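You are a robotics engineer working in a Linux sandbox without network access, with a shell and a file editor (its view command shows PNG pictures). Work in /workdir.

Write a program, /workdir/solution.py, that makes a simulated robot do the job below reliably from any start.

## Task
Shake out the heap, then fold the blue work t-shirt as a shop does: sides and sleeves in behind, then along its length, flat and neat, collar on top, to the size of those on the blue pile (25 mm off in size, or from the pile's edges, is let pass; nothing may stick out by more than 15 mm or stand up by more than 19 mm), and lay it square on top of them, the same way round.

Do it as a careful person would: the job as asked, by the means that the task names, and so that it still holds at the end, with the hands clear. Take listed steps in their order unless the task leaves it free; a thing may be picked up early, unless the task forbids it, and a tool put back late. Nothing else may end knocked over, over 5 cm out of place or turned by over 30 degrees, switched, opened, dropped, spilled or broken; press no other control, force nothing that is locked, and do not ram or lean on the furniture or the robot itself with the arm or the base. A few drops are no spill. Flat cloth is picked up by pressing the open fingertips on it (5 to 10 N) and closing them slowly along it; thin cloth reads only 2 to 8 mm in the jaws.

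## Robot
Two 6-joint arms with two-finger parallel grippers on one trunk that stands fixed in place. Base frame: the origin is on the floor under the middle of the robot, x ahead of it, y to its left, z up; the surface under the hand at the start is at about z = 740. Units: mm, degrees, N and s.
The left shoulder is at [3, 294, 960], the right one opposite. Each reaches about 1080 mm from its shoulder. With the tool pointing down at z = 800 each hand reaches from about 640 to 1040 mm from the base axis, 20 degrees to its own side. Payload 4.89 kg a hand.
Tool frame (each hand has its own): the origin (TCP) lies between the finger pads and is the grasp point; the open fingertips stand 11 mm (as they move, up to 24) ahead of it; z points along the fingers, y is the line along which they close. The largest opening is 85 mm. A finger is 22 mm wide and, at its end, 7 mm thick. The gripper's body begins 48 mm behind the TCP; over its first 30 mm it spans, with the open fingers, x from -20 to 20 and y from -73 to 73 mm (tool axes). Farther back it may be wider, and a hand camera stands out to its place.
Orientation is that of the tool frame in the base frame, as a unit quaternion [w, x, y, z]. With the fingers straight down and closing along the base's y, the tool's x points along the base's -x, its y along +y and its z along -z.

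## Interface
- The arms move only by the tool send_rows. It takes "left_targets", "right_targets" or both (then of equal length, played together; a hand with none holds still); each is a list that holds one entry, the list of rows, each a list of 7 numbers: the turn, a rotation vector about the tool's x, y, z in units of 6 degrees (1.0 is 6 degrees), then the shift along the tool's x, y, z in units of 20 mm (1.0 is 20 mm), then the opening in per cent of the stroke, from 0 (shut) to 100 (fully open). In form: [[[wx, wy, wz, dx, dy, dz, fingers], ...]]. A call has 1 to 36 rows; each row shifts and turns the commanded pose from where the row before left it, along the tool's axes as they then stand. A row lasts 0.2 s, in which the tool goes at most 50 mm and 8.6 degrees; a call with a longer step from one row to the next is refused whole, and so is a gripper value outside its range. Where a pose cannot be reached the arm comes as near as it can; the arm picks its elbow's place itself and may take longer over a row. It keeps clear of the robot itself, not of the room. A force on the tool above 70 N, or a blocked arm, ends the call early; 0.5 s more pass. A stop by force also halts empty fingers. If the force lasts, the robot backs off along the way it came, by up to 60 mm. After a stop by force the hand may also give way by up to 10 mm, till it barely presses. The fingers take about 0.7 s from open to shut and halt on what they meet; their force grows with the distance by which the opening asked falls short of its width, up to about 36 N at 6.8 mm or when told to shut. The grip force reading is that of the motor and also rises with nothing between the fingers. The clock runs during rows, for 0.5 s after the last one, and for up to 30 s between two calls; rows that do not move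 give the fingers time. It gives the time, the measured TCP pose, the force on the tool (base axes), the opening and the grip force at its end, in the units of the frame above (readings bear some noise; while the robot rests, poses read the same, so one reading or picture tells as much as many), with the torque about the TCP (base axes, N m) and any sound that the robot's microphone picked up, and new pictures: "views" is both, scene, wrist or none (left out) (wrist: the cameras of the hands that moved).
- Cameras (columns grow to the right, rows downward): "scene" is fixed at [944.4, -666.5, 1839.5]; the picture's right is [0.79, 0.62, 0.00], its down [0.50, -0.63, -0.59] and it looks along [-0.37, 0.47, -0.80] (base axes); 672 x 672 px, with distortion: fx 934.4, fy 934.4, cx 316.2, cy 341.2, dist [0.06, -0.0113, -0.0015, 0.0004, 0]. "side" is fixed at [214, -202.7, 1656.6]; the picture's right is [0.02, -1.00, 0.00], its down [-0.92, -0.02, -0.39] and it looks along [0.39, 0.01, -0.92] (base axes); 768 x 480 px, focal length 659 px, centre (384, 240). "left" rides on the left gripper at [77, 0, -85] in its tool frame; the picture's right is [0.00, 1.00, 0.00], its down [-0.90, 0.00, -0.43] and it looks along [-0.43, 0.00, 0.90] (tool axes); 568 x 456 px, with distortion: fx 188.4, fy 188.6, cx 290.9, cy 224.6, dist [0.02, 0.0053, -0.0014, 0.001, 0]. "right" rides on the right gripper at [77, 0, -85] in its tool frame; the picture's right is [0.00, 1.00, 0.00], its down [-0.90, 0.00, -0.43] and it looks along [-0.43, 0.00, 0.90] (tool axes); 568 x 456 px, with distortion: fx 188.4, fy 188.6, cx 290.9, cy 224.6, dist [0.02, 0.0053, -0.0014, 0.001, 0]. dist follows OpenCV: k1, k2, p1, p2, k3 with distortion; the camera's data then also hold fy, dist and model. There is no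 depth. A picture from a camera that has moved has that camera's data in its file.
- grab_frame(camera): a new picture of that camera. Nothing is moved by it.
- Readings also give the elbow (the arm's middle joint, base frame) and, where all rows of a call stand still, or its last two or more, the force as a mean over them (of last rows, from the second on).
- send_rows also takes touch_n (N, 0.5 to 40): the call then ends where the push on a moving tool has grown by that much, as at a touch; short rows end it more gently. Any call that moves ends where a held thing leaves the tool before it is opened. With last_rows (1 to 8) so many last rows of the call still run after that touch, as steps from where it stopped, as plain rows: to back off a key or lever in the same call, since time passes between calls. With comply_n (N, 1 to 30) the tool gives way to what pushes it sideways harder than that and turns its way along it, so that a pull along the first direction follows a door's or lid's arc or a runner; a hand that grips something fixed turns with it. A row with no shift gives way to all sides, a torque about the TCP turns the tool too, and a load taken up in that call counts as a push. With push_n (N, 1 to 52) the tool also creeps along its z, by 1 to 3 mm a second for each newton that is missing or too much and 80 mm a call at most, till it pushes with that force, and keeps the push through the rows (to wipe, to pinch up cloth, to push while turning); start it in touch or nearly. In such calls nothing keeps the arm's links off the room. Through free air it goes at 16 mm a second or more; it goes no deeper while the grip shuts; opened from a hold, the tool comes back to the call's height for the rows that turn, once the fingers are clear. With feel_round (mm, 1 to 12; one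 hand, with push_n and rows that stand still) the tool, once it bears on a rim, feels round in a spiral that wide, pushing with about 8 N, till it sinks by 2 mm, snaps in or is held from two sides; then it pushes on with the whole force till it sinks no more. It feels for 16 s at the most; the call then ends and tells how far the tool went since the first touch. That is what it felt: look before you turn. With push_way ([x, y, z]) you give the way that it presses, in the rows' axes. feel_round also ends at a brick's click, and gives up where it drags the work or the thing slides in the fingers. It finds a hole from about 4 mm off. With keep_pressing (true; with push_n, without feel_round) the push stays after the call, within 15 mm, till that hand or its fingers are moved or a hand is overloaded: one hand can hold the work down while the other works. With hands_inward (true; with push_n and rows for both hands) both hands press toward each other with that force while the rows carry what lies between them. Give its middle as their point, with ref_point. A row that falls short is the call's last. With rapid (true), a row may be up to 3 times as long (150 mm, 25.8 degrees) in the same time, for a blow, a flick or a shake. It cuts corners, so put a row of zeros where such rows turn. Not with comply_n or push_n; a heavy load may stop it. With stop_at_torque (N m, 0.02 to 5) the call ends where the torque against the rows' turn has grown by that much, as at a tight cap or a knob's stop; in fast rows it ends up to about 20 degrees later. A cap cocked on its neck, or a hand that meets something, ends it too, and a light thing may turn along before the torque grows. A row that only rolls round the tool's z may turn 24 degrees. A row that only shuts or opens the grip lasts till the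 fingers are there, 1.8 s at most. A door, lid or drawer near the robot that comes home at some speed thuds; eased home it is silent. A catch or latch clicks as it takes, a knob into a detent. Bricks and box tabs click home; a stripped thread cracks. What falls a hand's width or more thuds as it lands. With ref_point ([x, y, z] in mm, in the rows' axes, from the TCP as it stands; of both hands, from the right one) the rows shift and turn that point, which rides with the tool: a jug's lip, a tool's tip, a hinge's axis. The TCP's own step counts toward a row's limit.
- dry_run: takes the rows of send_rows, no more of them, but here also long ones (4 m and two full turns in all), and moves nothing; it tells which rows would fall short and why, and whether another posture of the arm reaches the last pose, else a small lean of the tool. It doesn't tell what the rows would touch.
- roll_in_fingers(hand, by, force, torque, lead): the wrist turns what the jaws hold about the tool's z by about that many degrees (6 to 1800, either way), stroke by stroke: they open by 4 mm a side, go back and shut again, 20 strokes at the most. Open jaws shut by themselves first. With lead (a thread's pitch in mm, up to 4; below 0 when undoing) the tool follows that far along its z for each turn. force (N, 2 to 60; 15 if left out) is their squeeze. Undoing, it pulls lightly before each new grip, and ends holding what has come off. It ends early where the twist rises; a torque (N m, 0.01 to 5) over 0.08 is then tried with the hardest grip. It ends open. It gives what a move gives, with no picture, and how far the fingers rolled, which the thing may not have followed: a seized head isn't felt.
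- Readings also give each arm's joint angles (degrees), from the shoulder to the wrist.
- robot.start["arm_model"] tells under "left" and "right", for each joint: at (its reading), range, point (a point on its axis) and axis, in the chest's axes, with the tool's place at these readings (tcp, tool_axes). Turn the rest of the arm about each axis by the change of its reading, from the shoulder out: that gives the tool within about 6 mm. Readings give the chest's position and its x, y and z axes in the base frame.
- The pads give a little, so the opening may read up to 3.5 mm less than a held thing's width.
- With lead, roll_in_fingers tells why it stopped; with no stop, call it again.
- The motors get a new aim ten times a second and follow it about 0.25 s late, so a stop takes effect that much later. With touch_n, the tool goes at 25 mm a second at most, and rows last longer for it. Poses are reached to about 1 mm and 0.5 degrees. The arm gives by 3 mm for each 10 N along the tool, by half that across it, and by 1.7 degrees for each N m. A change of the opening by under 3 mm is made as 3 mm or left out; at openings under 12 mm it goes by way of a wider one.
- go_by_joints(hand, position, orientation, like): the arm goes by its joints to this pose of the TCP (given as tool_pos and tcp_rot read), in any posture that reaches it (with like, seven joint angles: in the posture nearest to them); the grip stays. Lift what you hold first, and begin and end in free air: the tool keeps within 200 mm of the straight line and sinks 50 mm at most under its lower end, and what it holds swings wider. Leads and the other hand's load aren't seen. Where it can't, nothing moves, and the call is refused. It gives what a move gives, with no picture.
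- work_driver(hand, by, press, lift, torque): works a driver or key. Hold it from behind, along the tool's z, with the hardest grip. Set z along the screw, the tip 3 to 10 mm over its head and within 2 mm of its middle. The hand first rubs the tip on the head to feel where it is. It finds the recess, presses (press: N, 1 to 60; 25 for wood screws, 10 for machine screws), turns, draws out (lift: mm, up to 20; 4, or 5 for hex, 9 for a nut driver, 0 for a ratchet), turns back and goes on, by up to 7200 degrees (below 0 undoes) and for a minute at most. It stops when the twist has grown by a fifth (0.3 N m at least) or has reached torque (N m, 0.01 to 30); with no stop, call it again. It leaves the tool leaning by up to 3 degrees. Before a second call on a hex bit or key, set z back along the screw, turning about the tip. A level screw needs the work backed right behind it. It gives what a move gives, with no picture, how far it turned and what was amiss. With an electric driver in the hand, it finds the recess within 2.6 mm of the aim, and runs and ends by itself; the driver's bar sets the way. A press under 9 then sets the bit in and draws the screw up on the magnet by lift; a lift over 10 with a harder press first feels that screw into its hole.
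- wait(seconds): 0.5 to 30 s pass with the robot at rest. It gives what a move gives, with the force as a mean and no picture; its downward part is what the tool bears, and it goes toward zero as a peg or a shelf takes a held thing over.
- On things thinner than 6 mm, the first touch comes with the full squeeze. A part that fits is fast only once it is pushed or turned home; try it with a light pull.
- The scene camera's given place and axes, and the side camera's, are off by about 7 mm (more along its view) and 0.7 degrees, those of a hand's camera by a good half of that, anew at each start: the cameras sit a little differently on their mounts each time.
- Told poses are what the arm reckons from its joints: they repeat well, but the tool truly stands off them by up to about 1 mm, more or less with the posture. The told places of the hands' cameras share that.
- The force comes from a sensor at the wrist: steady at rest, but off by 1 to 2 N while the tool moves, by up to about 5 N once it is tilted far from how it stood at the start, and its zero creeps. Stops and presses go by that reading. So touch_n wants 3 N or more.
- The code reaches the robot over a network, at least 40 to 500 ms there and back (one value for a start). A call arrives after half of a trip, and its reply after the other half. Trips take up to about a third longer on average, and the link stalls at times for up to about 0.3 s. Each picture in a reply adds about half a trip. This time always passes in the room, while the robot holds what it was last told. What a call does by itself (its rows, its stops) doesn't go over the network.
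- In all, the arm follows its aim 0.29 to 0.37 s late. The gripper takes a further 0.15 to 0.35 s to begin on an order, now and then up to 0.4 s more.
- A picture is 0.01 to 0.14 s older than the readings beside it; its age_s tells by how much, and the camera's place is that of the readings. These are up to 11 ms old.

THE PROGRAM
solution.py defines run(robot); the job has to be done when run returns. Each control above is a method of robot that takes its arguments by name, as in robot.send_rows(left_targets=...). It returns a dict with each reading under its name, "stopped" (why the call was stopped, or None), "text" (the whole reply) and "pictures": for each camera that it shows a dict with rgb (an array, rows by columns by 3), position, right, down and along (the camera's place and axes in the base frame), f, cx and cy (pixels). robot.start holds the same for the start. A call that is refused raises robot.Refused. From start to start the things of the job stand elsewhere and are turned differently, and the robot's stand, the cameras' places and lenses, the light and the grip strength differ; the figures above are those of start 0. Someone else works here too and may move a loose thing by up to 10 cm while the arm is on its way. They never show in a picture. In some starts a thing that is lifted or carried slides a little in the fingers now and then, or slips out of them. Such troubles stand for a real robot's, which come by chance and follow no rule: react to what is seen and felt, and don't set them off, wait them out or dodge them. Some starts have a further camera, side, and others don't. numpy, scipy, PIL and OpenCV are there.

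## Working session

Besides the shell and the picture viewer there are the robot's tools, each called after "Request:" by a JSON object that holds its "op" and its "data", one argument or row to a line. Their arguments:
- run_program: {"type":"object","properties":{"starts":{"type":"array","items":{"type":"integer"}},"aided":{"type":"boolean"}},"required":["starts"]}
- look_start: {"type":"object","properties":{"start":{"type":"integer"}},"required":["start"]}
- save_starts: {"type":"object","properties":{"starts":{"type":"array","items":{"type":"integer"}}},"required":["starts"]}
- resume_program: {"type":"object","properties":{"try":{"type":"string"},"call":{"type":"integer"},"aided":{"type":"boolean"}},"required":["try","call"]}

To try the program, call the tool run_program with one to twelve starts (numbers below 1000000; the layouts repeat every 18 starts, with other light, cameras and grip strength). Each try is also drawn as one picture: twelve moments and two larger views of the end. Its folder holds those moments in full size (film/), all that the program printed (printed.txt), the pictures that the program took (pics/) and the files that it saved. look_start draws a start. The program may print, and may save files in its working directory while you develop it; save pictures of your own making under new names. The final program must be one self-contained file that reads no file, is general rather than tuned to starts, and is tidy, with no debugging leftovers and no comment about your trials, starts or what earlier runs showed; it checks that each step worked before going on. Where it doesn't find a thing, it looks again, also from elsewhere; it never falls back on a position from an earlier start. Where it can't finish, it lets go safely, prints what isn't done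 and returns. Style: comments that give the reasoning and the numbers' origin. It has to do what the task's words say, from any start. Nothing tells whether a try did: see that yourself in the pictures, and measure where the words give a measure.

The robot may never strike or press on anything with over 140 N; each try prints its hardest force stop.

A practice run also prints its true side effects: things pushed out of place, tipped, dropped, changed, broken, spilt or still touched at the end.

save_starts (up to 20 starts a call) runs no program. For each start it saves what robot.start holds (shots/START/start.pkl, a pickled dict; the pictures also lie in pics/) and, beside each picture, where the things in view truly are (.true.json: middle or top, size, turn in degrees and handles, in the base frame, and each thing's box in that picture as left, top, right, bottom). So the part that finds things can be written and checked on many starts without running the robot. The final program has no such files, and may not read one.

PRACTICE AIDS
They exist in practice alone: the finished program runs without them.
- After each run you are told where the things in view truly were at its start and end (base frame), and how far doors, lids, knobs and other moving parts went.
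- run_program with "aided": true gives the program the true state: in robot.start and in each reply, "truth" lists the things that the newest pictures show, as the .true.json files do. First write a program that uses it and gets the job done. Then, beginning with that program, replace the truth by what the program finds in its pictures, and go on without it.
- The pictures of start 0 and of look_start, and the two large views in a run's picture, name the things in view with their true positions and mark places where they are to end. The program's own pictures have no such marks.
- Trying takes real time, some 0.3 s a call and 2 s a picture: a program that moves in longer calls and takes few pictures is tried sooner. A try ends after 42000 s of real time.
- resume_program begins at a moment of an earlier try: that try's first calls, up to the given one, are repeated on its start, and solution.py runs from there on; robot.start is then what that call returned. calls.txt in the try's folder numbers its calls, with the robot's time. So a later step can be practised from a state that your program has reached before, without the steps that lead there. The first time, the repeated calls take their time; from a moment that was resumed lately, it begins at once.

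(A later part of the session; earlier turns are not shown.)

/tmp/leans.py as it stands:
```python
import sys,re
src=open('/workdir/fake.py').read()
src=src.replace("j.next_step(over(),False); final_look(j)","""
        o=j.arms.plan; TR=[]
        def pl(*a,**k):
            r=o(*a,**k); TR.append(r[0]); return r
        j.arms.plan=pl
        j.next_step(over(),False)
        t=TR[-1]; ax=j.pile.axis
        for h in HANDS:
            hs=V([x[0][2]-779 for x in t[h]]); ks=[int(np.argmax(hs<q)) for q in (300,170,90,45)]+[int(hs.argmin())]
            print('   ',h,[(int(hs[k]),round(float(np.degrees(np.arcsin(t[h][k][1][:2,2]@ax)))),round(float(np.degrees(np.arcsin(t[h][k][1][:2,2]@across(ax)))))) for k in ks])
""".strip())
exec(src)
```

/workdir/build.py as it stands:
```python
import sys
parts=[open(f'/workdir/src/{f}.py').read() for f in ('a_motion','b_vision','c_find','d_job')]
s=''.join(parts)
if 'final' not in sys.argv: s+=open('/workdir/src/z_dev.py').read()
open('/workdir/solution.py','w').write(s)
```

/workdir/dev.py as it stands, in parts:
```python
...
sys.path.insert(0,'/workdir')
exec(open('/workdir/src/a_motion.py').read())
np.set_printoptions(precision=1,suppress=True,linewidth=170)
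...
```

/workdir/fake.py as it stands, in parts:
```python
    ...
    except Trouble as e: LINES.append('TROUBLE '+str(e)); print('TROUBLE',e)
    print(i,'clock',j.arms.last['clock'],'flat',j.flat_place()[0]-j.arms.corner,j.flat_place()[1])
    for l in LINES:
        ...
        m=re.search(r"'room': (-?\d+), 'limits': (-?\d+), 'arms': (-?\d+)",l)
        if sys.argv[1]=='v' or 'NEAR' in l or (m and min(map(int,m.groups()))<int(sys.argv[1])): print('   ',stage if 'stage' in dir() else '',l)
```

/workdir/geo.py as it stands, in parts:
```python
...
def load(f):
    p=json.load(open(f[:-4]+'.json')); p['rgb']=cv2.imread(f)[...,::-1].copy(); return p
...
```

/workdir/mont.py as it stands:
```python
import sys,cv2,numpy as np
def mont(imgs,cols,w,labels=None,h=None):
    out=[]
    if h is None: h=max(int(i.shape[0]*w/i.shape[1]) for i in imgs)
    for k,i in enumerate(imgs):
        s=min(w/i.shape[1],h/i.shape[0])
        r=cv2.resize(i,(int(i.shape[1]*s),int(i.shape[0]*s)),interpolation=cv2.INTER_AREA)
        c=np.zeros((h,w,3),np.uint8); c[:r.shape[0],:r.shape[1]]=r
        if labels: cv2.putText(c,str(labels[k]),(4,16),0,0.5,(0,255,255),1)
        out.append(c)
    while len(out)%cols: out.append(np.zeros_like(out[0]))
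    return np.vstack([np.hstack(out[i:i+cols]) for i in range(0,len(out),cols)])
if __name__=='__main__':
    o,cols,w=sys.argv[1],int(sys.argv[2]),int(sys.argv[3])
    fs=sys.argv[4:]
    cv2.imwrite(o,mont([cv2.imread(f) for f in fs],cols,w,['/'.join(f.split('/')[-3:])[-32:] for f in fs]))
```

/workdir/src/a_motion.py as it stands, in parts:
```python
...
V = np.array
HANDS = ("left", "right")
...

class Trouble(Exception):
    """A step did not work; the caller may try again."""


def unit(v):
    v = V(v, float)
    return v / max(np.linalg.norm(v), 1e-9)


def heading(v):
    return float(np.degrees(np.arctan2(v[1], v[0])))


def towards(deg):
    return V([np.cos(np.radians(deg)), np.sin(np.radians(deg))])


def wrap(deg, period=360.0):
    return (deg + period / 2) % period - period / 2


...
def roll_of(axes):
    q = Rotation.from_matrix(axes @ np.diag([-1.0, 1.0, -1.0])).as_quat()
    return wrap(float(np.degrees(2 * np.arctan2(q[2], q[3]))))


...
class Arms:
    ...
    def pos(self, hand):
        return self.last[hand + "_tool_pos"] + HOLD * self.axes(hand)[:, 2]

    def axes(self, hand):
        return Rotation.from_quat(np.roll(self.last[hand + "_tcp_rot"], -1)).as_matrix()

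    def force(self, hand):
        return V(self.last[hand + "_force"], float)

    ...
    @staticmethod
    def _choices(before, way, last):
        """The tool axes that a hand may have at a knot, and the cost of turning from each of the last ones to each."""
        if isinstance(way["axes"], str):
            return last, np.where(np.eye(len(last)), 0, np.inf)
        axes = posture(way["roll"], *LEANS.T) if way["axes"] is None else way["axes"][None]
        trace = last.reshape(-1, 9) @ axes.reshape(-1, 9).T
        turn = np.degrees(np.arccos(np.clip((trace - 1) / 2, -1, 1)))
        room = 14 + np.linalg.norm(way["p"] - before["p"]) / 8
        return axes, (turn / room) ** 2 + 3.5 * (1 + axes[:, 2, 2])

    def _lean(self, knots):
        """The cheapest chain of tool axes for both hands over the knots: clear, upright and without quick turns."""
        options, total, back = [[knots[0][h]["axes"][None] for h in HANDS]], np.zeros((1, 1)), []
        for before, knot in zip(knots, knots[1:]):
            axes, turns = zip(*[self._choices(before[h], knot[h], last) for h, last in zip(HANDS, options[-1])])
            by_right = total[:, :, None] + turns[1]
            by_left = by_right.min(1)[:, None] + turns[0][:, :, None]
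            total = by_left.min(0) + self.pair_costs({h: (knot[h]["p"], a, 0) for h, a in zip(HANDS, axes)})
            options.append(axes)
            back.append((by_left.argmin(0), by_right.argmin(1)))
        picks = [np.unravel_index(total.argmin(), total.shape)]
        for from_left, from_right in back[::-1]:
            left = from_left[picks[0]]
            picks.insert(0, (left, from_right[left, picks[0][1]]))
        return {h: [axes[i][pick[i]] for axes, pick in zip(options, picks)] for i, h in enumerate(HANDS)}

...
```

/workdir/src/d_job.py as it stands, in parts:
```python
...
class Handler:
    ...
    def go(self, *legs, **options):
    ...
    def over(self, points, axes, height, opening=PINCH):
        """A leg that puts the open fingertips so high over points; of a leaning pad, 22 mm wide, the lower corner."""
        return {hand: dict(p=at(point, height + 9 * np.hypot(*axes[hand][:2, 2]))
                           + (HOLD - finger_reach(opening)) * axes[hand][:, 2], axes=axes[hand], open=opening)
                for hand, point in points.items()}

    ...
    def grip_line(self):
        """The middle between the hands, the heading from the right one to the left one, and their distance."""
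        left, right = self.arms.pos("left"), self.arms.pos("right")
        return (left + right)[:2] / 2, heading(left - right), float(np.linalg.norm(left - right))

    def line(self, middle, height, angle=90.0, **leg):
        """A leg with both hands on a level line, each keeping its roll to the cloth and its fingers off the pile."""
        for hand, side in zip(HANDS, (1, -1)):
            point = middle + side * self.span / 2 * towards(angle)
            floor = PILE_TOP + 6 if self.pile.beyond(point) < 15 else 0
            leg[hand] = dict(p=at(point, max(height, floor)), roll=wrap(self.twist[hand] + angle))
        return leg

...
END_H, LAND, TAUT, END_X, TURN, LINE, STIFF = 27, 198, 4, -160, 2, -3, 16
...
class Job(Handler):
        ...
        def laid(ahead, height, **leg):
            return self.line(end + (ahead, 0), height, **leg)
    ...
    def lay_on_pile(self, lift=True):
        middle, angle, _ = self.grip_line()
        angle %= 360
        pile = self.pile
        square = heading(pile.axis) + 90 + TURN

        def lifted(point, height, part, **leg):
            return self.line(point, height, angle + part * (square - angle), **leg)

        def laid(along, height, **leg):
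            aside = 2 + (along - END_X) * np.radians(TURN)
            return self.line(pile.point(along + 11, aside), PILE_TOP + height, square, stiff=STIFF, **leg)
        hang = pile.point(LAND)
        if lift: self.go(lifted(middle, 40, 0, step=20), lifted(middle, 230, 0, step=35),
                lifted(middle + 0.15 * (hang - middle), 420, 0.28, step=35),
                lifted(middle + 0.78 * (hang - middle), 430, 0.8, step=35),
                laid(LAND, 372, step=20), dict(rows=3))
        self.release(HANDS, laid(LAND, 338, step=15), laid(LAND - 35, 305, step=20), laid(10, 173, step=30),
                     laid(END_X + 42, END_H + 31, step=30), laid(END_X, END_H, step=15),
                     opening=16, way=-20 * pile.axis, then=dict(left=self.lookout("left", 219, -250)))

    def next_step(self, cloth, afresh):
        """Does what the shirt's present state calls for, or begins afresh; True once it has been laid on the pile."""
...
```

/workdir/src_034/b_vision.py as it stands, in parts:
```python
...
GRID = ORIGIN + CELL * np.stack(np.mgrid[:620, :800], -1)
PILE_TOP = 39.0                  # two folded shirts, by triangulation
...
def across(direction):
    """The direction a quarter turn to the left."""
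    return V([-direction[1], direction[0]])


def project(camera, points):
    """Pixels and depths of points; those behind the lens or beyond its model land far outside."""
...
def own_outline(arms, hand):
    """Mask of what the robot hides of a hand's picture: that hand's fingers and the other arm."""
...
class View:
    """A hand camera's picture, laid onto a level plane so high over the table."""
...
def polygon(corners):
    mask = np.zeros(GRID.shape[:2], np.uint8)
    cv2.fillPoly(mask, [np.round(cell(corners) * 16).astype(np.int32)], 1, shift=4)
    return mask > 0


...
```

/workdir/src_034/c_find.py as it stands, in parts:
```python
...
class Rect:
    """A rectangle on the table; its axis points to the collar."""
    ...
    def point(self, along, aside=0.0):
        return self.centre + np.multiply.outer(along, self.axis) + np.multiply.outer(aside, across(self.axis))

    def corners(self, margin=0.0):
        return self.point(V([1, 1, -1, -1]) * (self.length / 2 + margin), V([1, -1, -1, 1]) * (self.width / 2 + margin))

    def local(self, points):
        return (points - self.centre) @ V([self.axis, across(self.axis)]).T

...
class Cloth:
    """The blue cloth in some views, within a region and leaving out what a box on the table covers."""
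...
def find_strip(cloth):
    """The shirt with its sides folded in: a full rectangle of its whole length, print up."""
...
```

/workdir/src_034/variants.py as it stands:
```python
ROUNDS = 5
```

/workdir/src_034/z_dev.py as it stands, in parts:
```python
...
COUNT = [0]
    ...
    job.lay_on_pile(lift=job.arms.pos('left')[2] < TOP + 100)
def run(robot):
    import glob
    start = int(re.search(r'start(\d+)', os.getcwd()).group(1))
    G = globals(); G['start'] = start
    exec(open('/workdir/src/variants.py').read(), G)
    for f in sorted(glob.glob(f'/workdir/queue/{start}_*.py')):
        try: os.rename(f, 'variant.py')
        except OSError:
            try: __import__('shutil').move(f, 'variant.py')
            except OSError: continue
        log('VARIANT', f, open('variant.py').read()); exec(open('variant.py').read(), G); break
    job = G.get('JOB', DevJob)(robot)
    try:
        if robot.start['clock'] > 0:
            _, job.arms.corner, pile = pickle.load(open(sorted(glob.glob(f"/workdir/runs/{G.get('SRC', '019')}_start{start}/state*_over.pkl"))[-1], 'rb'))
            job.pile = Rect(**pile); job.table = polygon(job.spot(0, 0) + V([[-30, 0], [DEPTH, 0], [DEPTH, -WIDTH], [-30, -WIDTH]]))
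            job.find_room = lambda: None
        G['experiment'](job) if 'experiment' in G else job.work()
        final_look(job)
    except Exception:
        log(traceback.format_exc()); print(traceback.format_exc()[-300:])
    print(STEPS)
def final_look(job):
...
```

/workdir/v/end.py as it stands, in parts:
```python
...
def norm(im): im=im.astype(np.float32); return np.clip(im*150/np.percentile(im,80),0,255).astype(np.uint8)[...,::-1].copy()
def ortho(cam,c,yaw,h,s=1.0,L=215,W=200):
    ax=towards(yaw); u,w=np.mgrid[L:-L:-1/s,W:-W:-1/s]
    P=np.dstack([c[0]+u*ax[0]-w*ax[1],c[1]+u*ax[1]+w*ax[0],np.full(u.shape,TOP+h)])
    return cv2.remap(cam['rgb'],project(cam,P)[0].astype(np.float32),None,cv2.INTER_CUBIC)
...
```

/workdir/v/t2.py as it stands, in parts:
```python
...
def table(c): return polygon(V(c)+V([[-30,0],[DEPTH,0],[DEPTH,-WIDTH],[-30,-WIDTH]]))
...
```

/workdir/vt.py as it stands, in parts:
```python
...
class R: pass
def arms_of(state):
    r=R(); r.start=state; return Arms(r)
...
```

```bash
cd /workdir && python v/strip.py 035 | cut -c1-200; cat v/hang.py | head -30; ls runs/035_start55/film; cat vt.py | head -20
```

```text
035_start54  W273 print-9 neck+8 hem +65 -53 pinch +71 -77 w 15.6 9.2 | hang w 6.5 6.8 neck [-1.  9.] hem [ 60. -34.] sl [  2. -19.]
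035_start55  W283 print-7 neck+5 hem +73 -81 pinch +74 -73 w 6.4 10.9 | hang w 6.4 5.9 neck [-13.  27.] hem [ 60. -73.] sl [-58.  52.]
035_start56  W297 print-5 neck-0 hem +79 -49 pinch +84 -78 w 15.2 13.6 | hang w 6.0 6.4 neck [-12. -17.] hem [ 49. -92.] sl [-106.   18.]
035_start57  W276 print-3 neck+5 hem +59 -81 pinch +80 -80 w 6.5 6.5 | hang w 6.0 6.0 neck [-24.  25.] hem [ 60. -59.] sl [-13.  32.]
035_start58  W258 print-13 neck-5 hem +70 -56 pinch +70 -78 w 8.7 7.6 | hang w 7.2 6.8 neck [32. -1.] hem [ 46. -51.] sl [ 15. -38.]
035_start59  W282 print-15 neck-3 hem +60 -66 pinch +70 -77 w 6.5 6.5 | hang w 6.0 6.0 neck [22.  8.] hem [ 59. -51.] sl [ 1. 16.]
035_start60  W282 print-6 neck-8 hem +68 -83 pinch +79 -84 w 6.8 7.2 | hang w 6.8 6.8 neck [24. -6.] hem [  50. -120.] sl [-25.   3.]
035_start62  W289 print-6 neck-4 hem +46 -83 pinch +76 -86 w 7.3 6.8 | hang w 6.8 6.5 neck [5. 3.] hem [ 47. -58.] sl [-12.  15.]
035_start63  W280 print-9 neck-8 hem +57 -66 pinch +69 -77 w 8.8 7.1 | hang w 6.9 6.4 neck [-1. -5.] hem [ 46. -54.] sl [-12. -13.]
035_start65  W260 print-21 neck-14 hem +61 -66 pinch +72 -75 w 6.8 7.2 | hang w 6.8 6.8 neck [ 42. -16.] hem [ 20. -56.] sl [  0. -19.]
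035_start68  W277 print+7 neck+12 hem +55 -53 pinch +78 -84 w 17.2 7.2 | hang w 6.5 6.8 neck [54. 11.] hem [  7. -83.] sl [-20.   4.]
035_start71  W291 print+2 neck+16 hem +90 -51 pinch +78 -83 w 6.1 6.7 | hang w 5.8 6.4 neck [-22.  10.] hem [ 67. -66.] sl [-33.  14.]
import sys,os,re; sys.path.insert(0,'/workdir')
from vt import *
from v.t2 import table,PIL
num=lambda t: V([float(x) for x in re.findall(r'-?\d+\.?\d*',t)])
for d in sorted(sum([glob.glob(f'/workdir/runs/{r}_start*') for r in sys.argv[1].split(',')],[])):
    L=open(d+'/log.txt').read()
    if '===== fold_length' not in L: continue
    st=int(d.split('start')[1]); p=PIL[st%18]; R=Rect(p[:2],towards(p[2]+90),1,1)
    corner=pickle.load(open(sorted(glob.glob(d+'/state*_over.pkl'))[-1],'rb'))[1]
    post=L.split('===== fold_length')[1]; post=post[post.index('PINCH'):]
    H={h:[num(m) for m in re.findall(h+r' \[([^\]]*)\] err',post)] for h in HANDS}
    T=[(num(a).reshape(4,3),num(b)) for a,b in re.findall(r'truth (\[\[.*\]\]) neck (\[[^\]]*\])',post)]
    loc=lambda q: np.append(R.local(q[:2]+corner),q[2]-39).round().astype(int).tolist()
    i=[i for i,q in enumerate(H['left']) if q[2]>300][0]
    print(d[14:],'L',loc(H['left'][i]),'R',loc(H['right'][i]),'neck',loc(T[i][1]),'->',loc(T[i+1][1]),re.findall(r"lean \{'left': (\d+), 'right': (\d+)",post)[1:3])
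00_0s.png
01_18s.png
02_32s.png
03_51s.png
04_64s.png
05_82s.png
06_98s.png
07_123s.png
08_139s.png
09_169s.png
10_198s.png
11_227s.png
import sys,pickle,json,glob
sys.path.insert(0,'/workdir')
for f in ('a_motion','b_vision','c_find'): exec(open(f'/workdir/src/{f}.py').read())
from mont import mont
import geo
np.set_printoptions(precision=1,suppress=True,linewidth=170)
class R: pass
def arms_of(state):
    r=R(); r.start=state; return Arms(r)
def show(im):
    im=np.asarray(im)
    if im.ndim==2: im=np.dstack([im*255.]*3)
    return np.ascontiguousarray(np.clip(im,0,255).astype(np.uint8)[::-1,::-1,::-1])
def dot(im,xy,c=(255,255,0),r=3): cv2.circle(im,tuple(int(round(v)) for v in cell(xy)),r,c,-1)
def line(im,pts,c=(255,255,0),closed=True): cv2.polylines(im,[np.round(cell(V(pts))).astype(np.int32)],closed,c,1)
def survey(i,n): return arms_of(pickle.load(open(glob.glob(f'/workdir/runs/01[78]_start{i}/{n}.pkl')[0],'rb')))
def crop(im,lo,hi):
    (c0,r0),(c1,r1)=cell(lo).astype(int),cell(hi).astype(int); return im[max(r0,0):r1,max(c0,0):c1]
def from_pics(prefix,op=48):
    import os
```

```bash
cd /workdir && cat > v/pre.py <<'EOF'
# the strip before the last fold, from the overview's left camera, contrast raised
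import sys,os,re; sys.path.insert(0,'/workdir')
from vt import *
from v.t2 import table
from v.end import ortho,norm
ims=[];lab=[]
for d in sorted(sum([glob.glob(f'/workdir/runs/{r}_start*') for r in sys.argv[1].split(',')],[])):
    if sys.argv[2:] and d.split('start')[1] not in sys.argv[2:]: continue
    last,corner,pile=pickle.load(open(sorted(glob.glob(d+'/state*_over.pkl'))[-1],'rb')); A=arms_of(last); p=Rect(**pile)
    c=Cloth([View(last['pictures'][h],own_outline(A,h),3) for h in HANDS],table(corner),p); s=find_strip(c)
    if not s: continue
    ims.append(norm(ortho(last['pictures']['left'],s.centre,heading(s.axis),14,0.75,L=360,W=176))); lab.append(d[-2:])
cv2.imwrite('v/p.png',mont(ims,6,264,lab))
EOF
python v/pre.py 035
```

```text
(no output)
```

View /workdir/v/p.png

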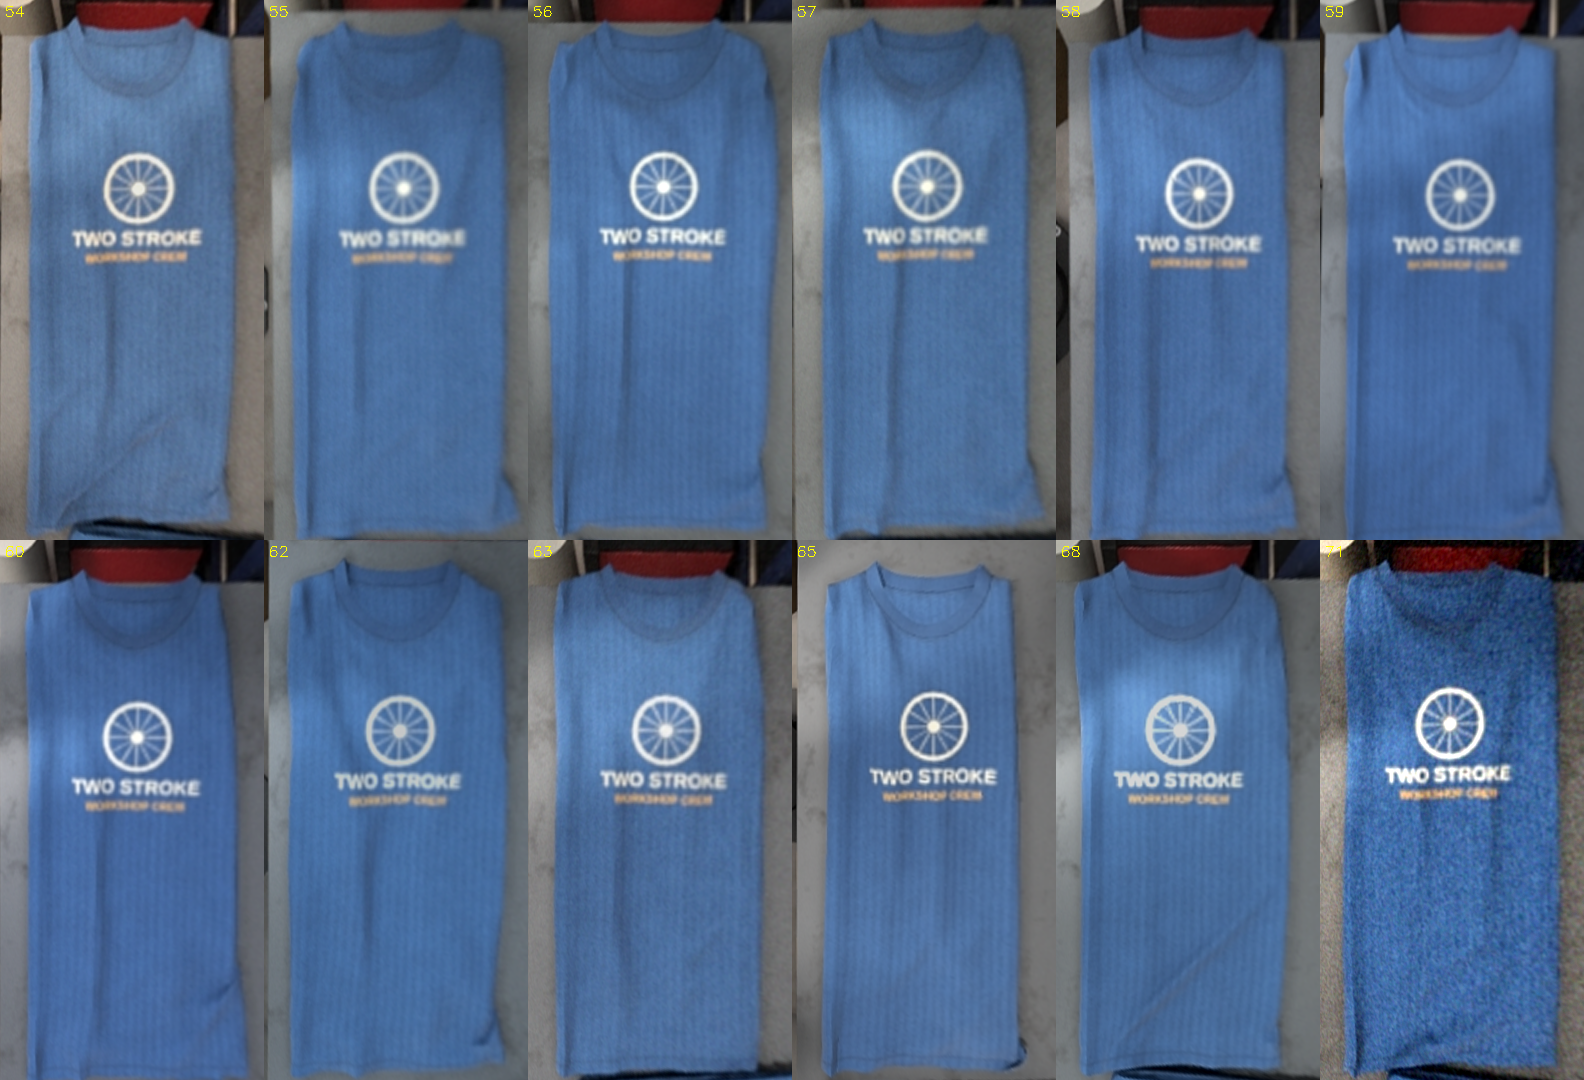

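```bash
cd /workdir && for s in 54 55 56 57 58 59 60 62 63 65 68 71; do echo -n "$s "; awk '/===== fold_length/{f=1} f' runs/035_start$s/log.txt | grep -E "^ +(left|right) \[|-- rows" | awk '/-- rows/{r=$0;next} {split($0,a,"[][]"); split(a[2],p," "); if (p[3]>300 && p[3]<460 && n<2) {n++; printf "%s F[%s] e[%s] ", $1, a[6], a[4]; if(n==2) print substr(r,index(r,"lean"),34)}}' | tr -s ' '; done; cat v/mid.py | head -30; cat runs/034_start20/variant.py
```

```text
54 left F[4.2, 0.3, -0.6] e[ 0.4 -3.6 -9.5] right F[-0.1, 1.3, -0.4] e[ 0.9 -0.1 -3.5] lean {'left': 72, 'right': 3} cpu 
55 left F[0.1, -2.6, -2.6] e[-1.3 -3.5 -4.3] right F[-0.9, 2.5, 0.3] e[ 1.4 -1.5 -6.4] lean {'left': 48, 'right': 3} cpu 
56 left F[-1.4, 1.7, -1.4] e[-0.9 0.1 -2.4] right F[0.6, 1.2, 0.0] e[-2.8 1.3 0.1] lean {'left': 24, 'right': 12} cpu
57 left F[2.5, -0.1, 0.6] e[-0.5 1.1 -1.3] right F[-0.3, 2.0, 0.2] e[ 1.9 -0.5 -5.2] lean {'left': 36, 'right': 0} cpu 
58 left F[1.5, -0.3, 0.1] e[ 0.2 0.1 -3.2] right F[-0.1, 1.3, -0.5] e[1.8 3.3 1.6] lean {'left': 36, 'right': 3} cpu 
59 left F[0.1, -4.1, 0.5] e[ 2.8 -0.8 -5.9] right F[-0.6, 2.1, -0.4] e[ 2. 0.4 -2.9] lean {'left': 60, 'right': 3} cpu 
60 left F[0.4, -2.8, -2.2] e[ 2.1 -0.2 -5.8] right F[0.1, 0.3, 0.3] e[ 1.5 1. -2.1] lean {'left': 48, 'right': 12} cpu
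62 left F[-0.3, 1.5, -0.5] e[-0.4 -0.2 -4. ] right F[-0.1, 1.1, -0.2] e[ 1.3 -0.7 -3.7] lean {'left': 36, 'right': 0} cpu 
63 left F[-0.4, -1.4, 0.0] e[ 2. 0.8 -5.7] right F[-0.6, 1.5, -0.7] e[ 3.1 0.2 -4.8] lean {'left': 36, 'right': 3} cpu 
65 left F[1.2, 0.2, -0.7] e[ 1.8 -1.4 -4.9] right F[0.0, 1.0, -0.6] e[-2.1 -0.1 -1.2] lean {'left': 48, 'right': 3} cpu 
68 left F[1.2, -2.2, 1.1] e[ 1.6 -1. -5.5] right F[-0.1, 2.3, 0.1] e[ 3.2 0.3 -1.9] lean {'left': 36, 'right': 12} cpu
71 left F[0.5, -2.0, -0.5] e[ 0.7 1.6 -2.4] right F[-0.7, 1.8, -0.2] e[-1.3 0. -4.9] lean {'left': 48, 'right': 12} cpu
import sys,os; sys.path.insert(0,'/workdir')
from vt import *
from v.t2 import PIL
from v.end import ortho,norm
ims=[]
for f in sorted(glob.glob(f'/workdir/runs/{sys.argv[1]}/state*_mid.pkl'))[1:3]:
    last,corner,pile=pickle.load(open(f,'rb')); p=PIL[int(f.split('start')[1].split('/')[0])%18]
    for h in HANDS:
        im=norm(ortho(last['pictures'][h],p,p[2]+90,45,L=230,W=230)); cv2.rectangle(im,(230-137,230-160),(230+137,230+183),(0,255,255),1); ims.append(im)
e=cv2.imread('/workdir/v/e.png'); ims+= [e[:430],e[430:]]
cv2.imwrite('/workdir/v/m.png',mont(ims,3,460,['']*6))
SRC='030'
def experiment(job):
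    job.holding = set(HANDS); _, angle, job.span = job.grip_line()
    job.twist = {h: wrap(roll_of(job.arms.axes(h)) - angle) for h in HANDS}
    pile=job.pile; square=heading(pile.axis)+90; R=Rect((409,-303),towards(-4),1,1)
    def laid(along,height,**leg): return job.line(pile.point(along+11,4),PILE_TOP+height,square,**leg)
    def tell(n):
        o=[o for o in job.arms.last['truth'] if 'work' in o['name']][0]
        print(n,R.local(job.grip_line()[0]).round(),'neck',R.local(V(o['neck'][:2])).round(),o['neck'][2]-779)
    job.go(laid(205,372),dict(rows=3)); tell('hang')
    for i in range(3): job.go(dict(left={},rows=1)); tell('wait')
    for n,legs in enumerate(([laid(205,338,step=15),laid(170,305,step=20)],[laid(10,173,step=30)],[laid(-60,112,step=30)],[laid(-118,58,step=30),laid(-160,27,step=15)])):
        job.go(*legs,look=n>0); tell(n); COUNT[0]+=1; job.keep('mid')
    global SWEEP
    SWEEP=[(0,0,16,4),(20,36,16,3)]
    job.release(HANDS,laid(-160,27),way=-20*pile.axis,then=dict(left=job.lookout("left",219,-250))); tell('end')
```

```bash
cd /workdir && sed -n 44,59p runs/035_start55/calls.txt | tr '\n' ';'; awk '/===== fold_length/{f=1} f' runs/035_start55/log.txt | grep -E "real|PINCH|HOVER" | cut -c1-120 | head -9
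python - <<'EOF'
p='/workdir/src/z_dev.py'; s=open(p).read()
s=s.replace("def run(robot):",'''def peek(job, name):
    pics = {c: job.robot.grab_frame(camera=c)['pictures'][c] for c in ('scene', 'left', 'right')}
    COUNT[0] += 1; pickle.dump((job.arms.last, pics), open(f'peek{COUNT[0]:02d}_{name}.pkl', 'wb'))
    o = [o for o in job.arms.last.get('truth') or [] if o['name'] == 'blue work t-shirt']
    m, a, sp = job.grip_line(); G = Rect(m, towards(a - 90), 0, 0)
    if o: print(name, 'span', round(sp), 'F', job.arms.force('right')[:2], 'neck', G.local(V(o[0]['neck'][:2])).round(), round(o[0]['neck'][2] - job.arms.pos('left')[2]))
def run(robot):''')
open(p,'w').write(s)
EOF
cat > queue/55_a.py <<'EOF'
SRC='035'
def experiment(job):
    job.holding = set(HANDS); middle, angle, job.span = job.grip_line(); job.span+=4; angle%=360
    job.twist = {h: wrap(roll_of(job.arms.axes(h)) - angle) for h in HANDS}
    pile=job.pile; square=heading(pile.axis)+92; hang=pile.point(200)
    def lifted(point,height,part,**leg): return job.line(point,height,angle+part*(square-angle),**leg)
    job.go(lifted(middle,40,0,step=20),lifted(middle,230,0,step=35)); peek(job,'half')
    job.go(lifted(middle+0.15*(hang-middle),420,0.28,step=35)); peek(job,'up')
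    H=lambda **k: job.line(pile.point(211,14),PILE_TOP+372,square,stiff=16,**k)
    job.go(lifted(middle+0.78*(hang-middle),430,0.8,step=35),H(step=20),dict(rows=3)); peek(job,'hang')
    job.span+=9; job.go(H(rows=4)); peek(job,'taut')
    job.lay_on_pile(lift=False)
EOF
python build.py
```

```text
44 168.7 s send_rows;45 173.4 s send_rows;46 177.1 s send_rows;47 181.7 s send_rows;48 183.8 s send_rows;49 187.8 s send_rows;50 189.2 s send_rows;51 198.1 s send_rows;52 199.4 s send_rows;53 209.0 s send_rows;54 212.7 s send_rows;55 216.2 s send_rows;56 220.8 s send_rows;57 222.5 s send_rows;58 225.4 s send_rows;59 227.3 s send_rows;HOVER {'left': (array([ 104.9, -390.7]), -1), 'right': (array([ 252.9, -392.3]), -1)}
     real 4 clock 181.7  
PINCH {'left': (array([ 103.9, -390.7]), -1), 'right': (array([ 251.9, -392.3]), -1)}
     real 20 clock 183.8  
     real 170 clock 187.8  
     real 84 clock 189.2  
     real 407 clock 199.4  
     real 299 clock 212.7  
     real 4 clock 216.2  
```

Request:
{"op": "resume_program", "data": {
  "try": "035_start55",
  "call": 50,
  "aided": true
}}

```text
start 55: the program ran to its end; ended at 233 s after 23 calls; force stops 0; side effects: none; picture: runs/036_start55/film.png
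truly, at the start (base frame, mm): blue work t-shirt middle [704.0, 53.0, 780.0], its own corners (two of the hem, then the upper outer ends) [[587.0, 36.0, 742.0], [711.0, 74.0, 742.0], [628.0, -72.0, 741.0], [617.0, 105.0, 741.0]], the middle of its top edge [840.0, 58.0, 745.0], 13% lying open; folded blue work t-shirt middle [619.0, -309.0, 769.0], turned -92.0 degrees; folded blue work t-shirt middle [625.0, -320.0, 749.0], turned -94.0 degrees
truly, at the end (base frame, mm): blue work t-shirt middle [595.0, -312.0, 794.0], its own corners (two of the hem, then the upper outer ends) [[687.0, -255.0, 781.0], [691.0, -392.0, 790.0], [700.0, -389.0, 783.0], [673.0, -290.0, 790.0]], the middle of its top edge [774.0, -292.0, 781.0], 30% lying open; folded blue work t-shirt middle [619.0, -309.0, 769.0], turned -92.0 degrees; folded blue work t-shirt middle [625.0, -320.0, 749.0], turned -94.0 degrees
half span 152 F [0.  0.4] neck [201.  10.] -227
up span 151 F [-1.   0.4] neck [ 3. 13.] -351
hang span 151 F [-0.6  3.8] neck [-29.  10.] -339
taut span 159 F [-1.1  7.1] neck [-24.  12.] -340
[]
```

```bash
cd /workdir && cat > v/peek.py <<'EOF'
import sys,os; sys.path.insert(0,'/workdir')
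from vt import *
from v.end import norm
ims=[];lab=[]
fs=sorted(glob.glob(f'/workdir/runs/{sys.argv[1]}/peek*.pkl'))
for c in sys.argv[2].split(','):
  for f in fs:
    last,pics=pickle.load(open(f,'rb')); cam=pics[c]
    m=(V(last['left_tool_pos'])+last['right_tool_pos'])/2-(0,0,170)
    u,v=project(cam,m)[0]; r=150 if c=='scene' else 130
    im=cv2.getRectSubPix(cam['rgb'],(2*r,2*r),(float(u),float(v)))
    ims.append(cv2.resize(norm(im),(390,390),interpolation=cv2.INTER_CUBIC)); lab.append(c+' '+f.split('_')[-1][:-4])
cv2.imwrite('/workdir/v/p.png',mont(ims,len(fs),390,lab))
EOF
python v/peek.py 036_start55 scene,right,left; python v/end.py 036 | sed 's/ own.*//'
```

```text
036_start55 top 49.0 mid [-24, -4, 15] neck [154, 22, 2] corners [[171, -124, 12], [151, 111, 7], [-189, 118, 25], [-179, -154, 11]]
```

View /workdir/v/p.png

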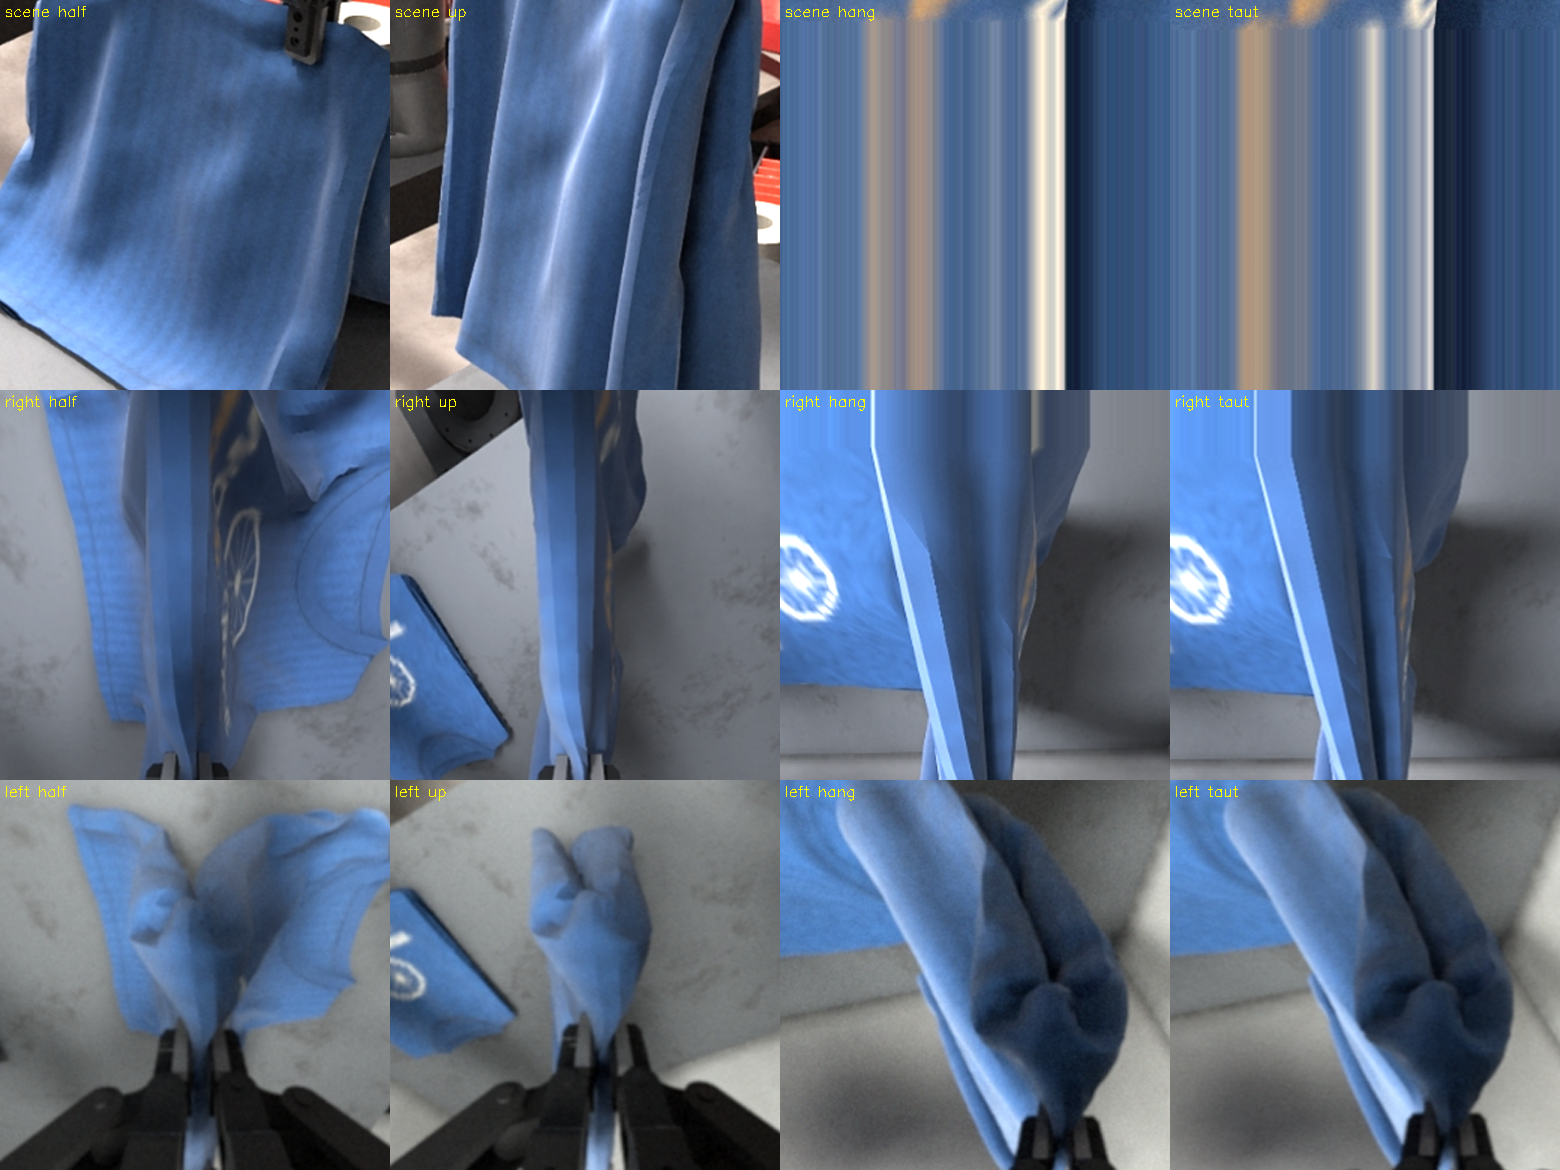

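```bash
cd /workdir && python - <<'EOF'
import pickle,glob,sys
sys.path.insert(0,'.')
from vt import *
for s in (54,55,56,57,58,59,60,62,63,65,68,71):
    last=pickle.load(open(sorted(glob.glob(f'runs/035_start{s}/state*_hover.pkl'))[-1],'rb'))[0]; A=arms_of(last)
    print(s,[np.degrees(np.arcsin(A.axes(h)[:2,2])).round().tolist() for h in HANDS],end='; ')
p='src/a_motion.py'; s=open(p).read()
s=s.replace('''    def _choices(before, way, last):''','''    def _choices(before, way, last, stiff):''')
s=s.replace('''        return axes, (turn / room) ** 2 + 3.5 * (1 + axes[:, 2, 2])''','''        # Thick cloth bends over a fingertip, but it buckles if the pads turn in its plane.
        aslant = axes[:, :2, 2] @ towards(way["roll"]) if stiff else 0
        return axes, (turn / room) ** 2 + 3.5 * (1 + axes[:, 2, 2]) + ASLANT * aslant ** 2''')
s=s.replace("self._choices(before[h], knot[h], last) for","self._choices(before[h], knot[h], last, knot[\"stiff\"]) for")
s=s.replace("class Trouble(","ASLANT = 25\n\n\nclass Trouble(")
open(p,'w').write(s)
p='src/d_job.py'; s=open(p).read()
s=s.replace("return self.line(point, height, angle + part * (square - angle), **leg)","return self.line(point, height, angle + part * (square - angle), stiff=STIFF * (height > 100), **leg)")
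s=s.replace("laid(LAND, 372, step=20), dict(rows=3))","laid(LAND, 372, step=20), dict(rows=3, stiff=STIFF))")
open(p,'w').write(s)
src=open('/workdir/fake.py').read()
src=src.replace("j.next_step(over(),False); final_look(j)","""
        o=j.arms.plan; TR=[]
        def pl(*a,**k):
            r=o(*a,**k); TR.append(r); return r
        j.arms.plan=pl
        j.next_step(over(),False)
        for h in HANDS:
          out=[]
          for t,g in TR[-2:]:
            hs=V([x[0][2]-779 for x in t[h]]); ks=[len(hs)*q//4-1 for q in (1,2,3,4)] if t is TR[-2][0] else [int(np.argmax(hs<q)) for q in (300,170,90)]+[int(hs.argmin())]
            for k in ks:
                ax=unit(across(t['right'][k][0]-t['left'][k][0]))
                out.append('%d/%d'%tuple(np.degrees(np.arcsin(V([ax,across(ax)])@t[h][k][1][:2,2]))))
          print(i,h[0],' '.join(out),[[int(v) for v in g.values()] for t,g in TR[-2:]] if h=='left' else '')
""".strip()).replace("print(i,'clock'","0 and print(i,'clock'").replace("or 'NEAR' in l","")
open('leans.py','w').write(src)
EOF
echo; python build.py; for i in 0 1 2 3 5 7 11 12 17; do python leans.py -999 $i > /tmp/l_$i.txt 2>&1 & done; wait; cat /tmp/l_{0,1,2,3,5,7,11,12,17}.txt | cut -c1-150
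```

```text
54 [[6.0, -0.0], [-6.0, -0.0]]; 55 [[6.0, 0.0], [-6.0, -0.0]]; 56 [[0.0, 0.0], [-6.0, 0.0]]; 57 [[6.0, -0.0], [0.0, 0.0]]; 58 [[6.0, -0.0], [-6.0, -0.0]]; 59 [[6.0, -0.0], [-6.0, -0.0]]; 60 [[6.0, 0.0], [0.0, -0.0]]; 62 [[6.0, 0.0], [0.0, 0.0]]; 63 [[6.0, -0.0], [-6.0, -0.0]]; 65 [[6.0, 0.0], [-6.0, -0.0]]; 68 [[0.0, -0.0], [-6.0, -0.0]]; 71 [[6.0, 0.0], [0.0, 0.0]]; 
0 l 0/0 0/0 44/-13 63/-19 49/-15 19/0 3/0 0/0 [[88, 47, 41], [89, 47, 64]]
0 r 9/0 0/0 0/0 0/0 0/0 0/0 0/0 0/0 
1 l 0/0 8/-1 35/0 59/-1 41/0 7/0 0/0 0/0 [[47, 53, 43], [38, 45, 57]]
1 r 0/0 2/0 0/0 8/-8 8/-8 8/-8 10/-2 11/0 
2 l 0/0 0/0 11/-3 23/0 8/0 0/0 0/0 0/0 [[45, 47, 53], [45, 41, 37]]
2 r 0/0 0/0 0/0 8/-8 8/-7 7/0 -7/0 -23/0 
3 l 0/0 5/-1 32/0 59/-5 32/-2 7/0 0/0 0/0 [[65, 63, 41], [35, 51, 70]]
3 r 0/0 0/0 0/0 -9/-7 0/0 0/0 0/0 0/0 
5 l 0/0 20/-5 42/-17 37/-38 46/-21 31/-2 15/-1 0/0 [[76, 41, 47], [76, 44, 39]]
5 r 11/0 0/0 0/0 0/0 0/0 0/0 0/0 0/0 
7 l 0/0 6/-6 46/-31 37/-51 39/-42 42/-8 22/-6 9/-6 [[37, -92, 51], [38, -86, 36]]
7 r 11/0 0/0 0/0 1/-11 9/-7 0/0 0/0 0/0 
11 l 0/0 0/0 27/-11 51/-22 40/-14 15/-1 -7/0 -23/1 [[39, 52, 43], [39, 44, 35]]
11 r 9/0 0/0 0/0 0/0 0/0 -15/1 -31/2 -47/2 
12 l 0/0 0/0 27/-28 40/-44 33/-29 9/-17 -16/-16 -28/-20 [[79, 59, 44], [79, 36, 31]]
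12 r 11/0 11/-2 0/0 0/0 0/0 0/0 -7/0 -22/-6 
17 l 0/0 0/0 23/-5 45/-10 32/-5 7/1 0/0 0/0 [[68, 46, 49], [39, 79, 70]]
17 r 2/0 11/0 0/0 9/-7 0/0 0/0 0/0 0/0 
```

```bash
cd /workdir && cat > queue/55_a.py <<'EOF'
SRC='035';experiment=from_hang;SPAN=152;LAND=200
EOF
```

```text
(no output)
```

Request:
{"op": "resume_program", "data": {
  "try": "035_start55",
  "call": 50,
  "aided": true
}}

```text
start 55: the program ran to its end; ended at 227 s after 9 calls; force stops 0; side effects: none; picture: runs/037_start55/film.png
truly, at the start (base frame, mm): blue work t-shirt middle [704.0, 53.0, 780.0], its own corners (two of the hem, then the upper outer ends) [[587.0, 36.0, 742.0], [711.0, 74.0, 742.0], [628.0, -72.0, 741.0], [617.0, 105.0, 741.0]], the middle of its top edge [840.0, 58.0, 745.0], 13% lying open; folded blue work t-shirt middle [619.0, -309.0, 769.0], turned -92.0 degrees; folded blue work t-shirt middle [625.0, -320.0, 749.0], turned -94.0 degrees
truly, at the end (base frame, mm): blue work t-shirt middle [592.0, -307.0, 793.0], its own corners (two of the hem, then the upper outer ends) [[685.0, -241.0, 783.0], [692.0, -396.0, 787.0], [706.0, -374.0, 792.0], [671.0, -261.0, 789.0]], the middle of its top edge [793.0, -288.0, 781.0], 31% lying open; folded blue work t-shirt middle [619.0, -309.0, 769.0], turned -92.0 degrees; folded blue work t-shirt middle [625.0, -320.0, 749.0], turned -94.0 degrees
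[]
```

```bash
cd /workdir; python v/end.py 036,037 | sed 's/ own.*//'
```

```text
036_start55 top 49.0 mid [-24, -4, 15] neck [154, 22, 2] corners [[171, -124, 12], [151, 111, 7], [-189, 118, 25], [-179, -154, 11]]
037_start55 top 42.0 mid [-27, 1, 14] neck [173, 27, 2] corners [[170, -118, 12], [147, 143, 17], [-193, 127, 27], [-179, -152, 19]]
```

View /workdir/v/e.png

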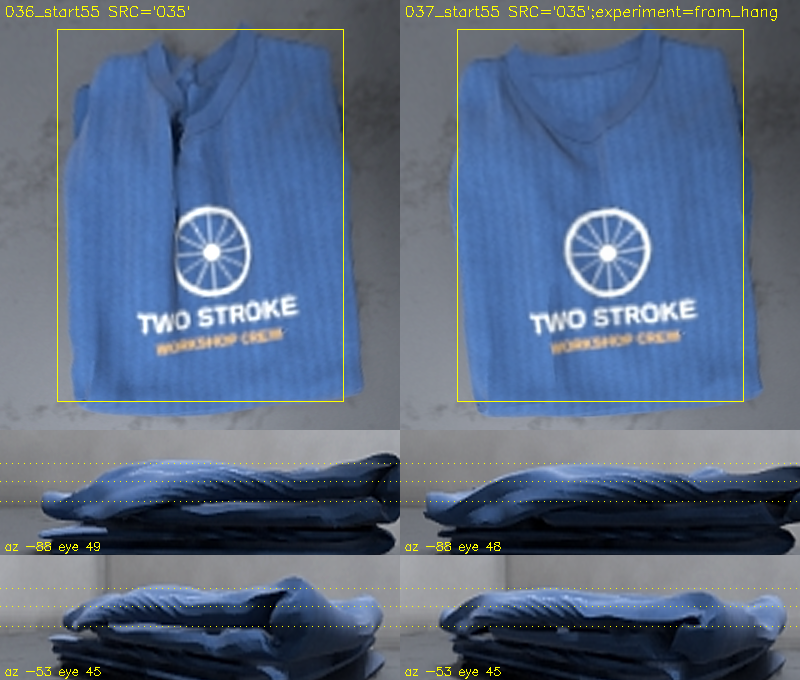

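```bash
cd /workdir && cat runs/0{27,30,35}_start*/log.txt | grep -- "-- rows" | python -c "
import sys,re,numpy as np
a=np.array([list(map(int,re.search(r\"room': (-?\d+), 'limits': (-?\d+), 'arms': (-?\d+)\",l).groups())) for l in sys.stdin]); print(len(a),np.sort(a,0)[:8].T)"
cat > v/chk.py <<'EOF'
# the packet from the end view: outline in the estimated pile's frame, print place and text angle in the true one
import sys,os,re; sys.path.insert(0,'/workdir')
from vt import *
from v.t2 import PIL
for d in sorted(sum([glob.glob(f'/workdir/runs/{r}_start*') for r in sys.argv[1].split(',')],[])):
    st=int(d.split('start')[1]); p=PIL[st%18]; R=Rect(p[:2],towards(p[2]+90),1,1)
    for f in sorted(glob.glob(d+'/state*_end.pkl')):
        last,corner,pile=pickle.load(open(f,'rb')); A=arms_of(last); P=Rect(**pile)
        v=View(last['pictures']['right'],own_outline(A,'right'),PILE_TOP+16); c=Cloth([v],polygon(P.corners(120)))
        q=P.local(c.points); v2=View(last['pictures']['right'],own_outline(A,'right'),PILE_TOP+26); c2=Cloth([v2],polygon(P.corners(120)))
        ink=GRID[c2.ink&c2.mask]; o=GRID[c2.ink&c2.mask&(v2.tint<-0.08)]
        m=ink.mean(0); l=R.local(ink); txt=l[l[:,0]<R.local(m)[0]-15]
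        best=max(np.arange(-10,10,.25),key=lambda a:(ndimage.gaussian_filter1d(np.histogram(txt@towards(a),np.arange(-220,60,.5))[0]*1.,3)**2).sum())
        print(d[14:],'est frame: along',q[:,0].min().round(),q[:,0].max().round(),'aside',q[:,1].min().round(),q[:,1].max().round(),'print',P.local(m).round(),'| true: print',R.local(m).round(),'text',best,'ink',len(ink)*4)
EOF
python v/chk.py 035,037
```

```text
989 [[-14  20  21  21  21  22  22  22]
 [ -7  -1  17  18  22  23  25  25]
 [ 25  33  34  34  34  35  35  36]]
035_start54 est frame: along -176.0 204.0 aside -132.0 156.0 print [-47.   0.] | true: print [-56.  -4.] text 0.75 ink 9892
035_start55 est frame: along -185.0 193.0 aside -148.0 141.0 print [-63.  -8.] | true: print [-78. -19.] text 2.25 ink 8848
035_start56 est frame: along -181.0 199.0 aside -166.0 158.0 print [-58.  -6.] | true: print [-69. -10.] text -1.25 ink 9620
035_start57 est frame: along -186.0 190.0 aside -143.0 147.0 print [-65.  -3.] | true: print [-80. -10.] text -1.0 ink 9808
035_start58 est frame: along -188.0 186.0 aside -139.0 149.0 print [-73.  -8.] | true: print [-95.  -9.] text 0.75 ink 10276
035_start59 est frame: along -184.0 196.0 aside -135.0 166.0 print [-63.  -1.] | true: print [-74.  -3.] text 1.5 ink 9932
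035_start60 est frame: along -186.0 187.0 aside -145.0 166.0 print [-69.  11.] | true: print [-83.  15.] text 2.0 ink 10008
035_start62 est frame: along -192.0 195.0 aside -150.0 159.0 print [-67.   1.] | true: print [-85.  -1.] text 1.0 ink 10776
035_start63 est frame: along -181.0 195.0 aside -138.0 162.0 print [-60.  -2.] | true: print [-72.  -7.] text -0.75 ink 10420
035_start65 est frame: along -200.0 169.0 aside -136.0 157.0 print [-78. -10.] | true: print [-88. -12.] text 0.75 ink 10480
035_start68 est frame: along -171.0 199.0 aside -152.0 161.0 print [-58.  16.] | true: print [-64.  11.] text 1.5 ink 10260
035_start71 est frame: along -179.0 204.0 aside -148.0 161.0 print [-54.   6.] | true: print [-65.   2.] text 0.75 ink 10144
037_start55 est frame: along -185.0 201.0 aside -150.0 158.0 print [-63.  -1.] | true: print [-77. -11.] text 4.25 ink 9252
```

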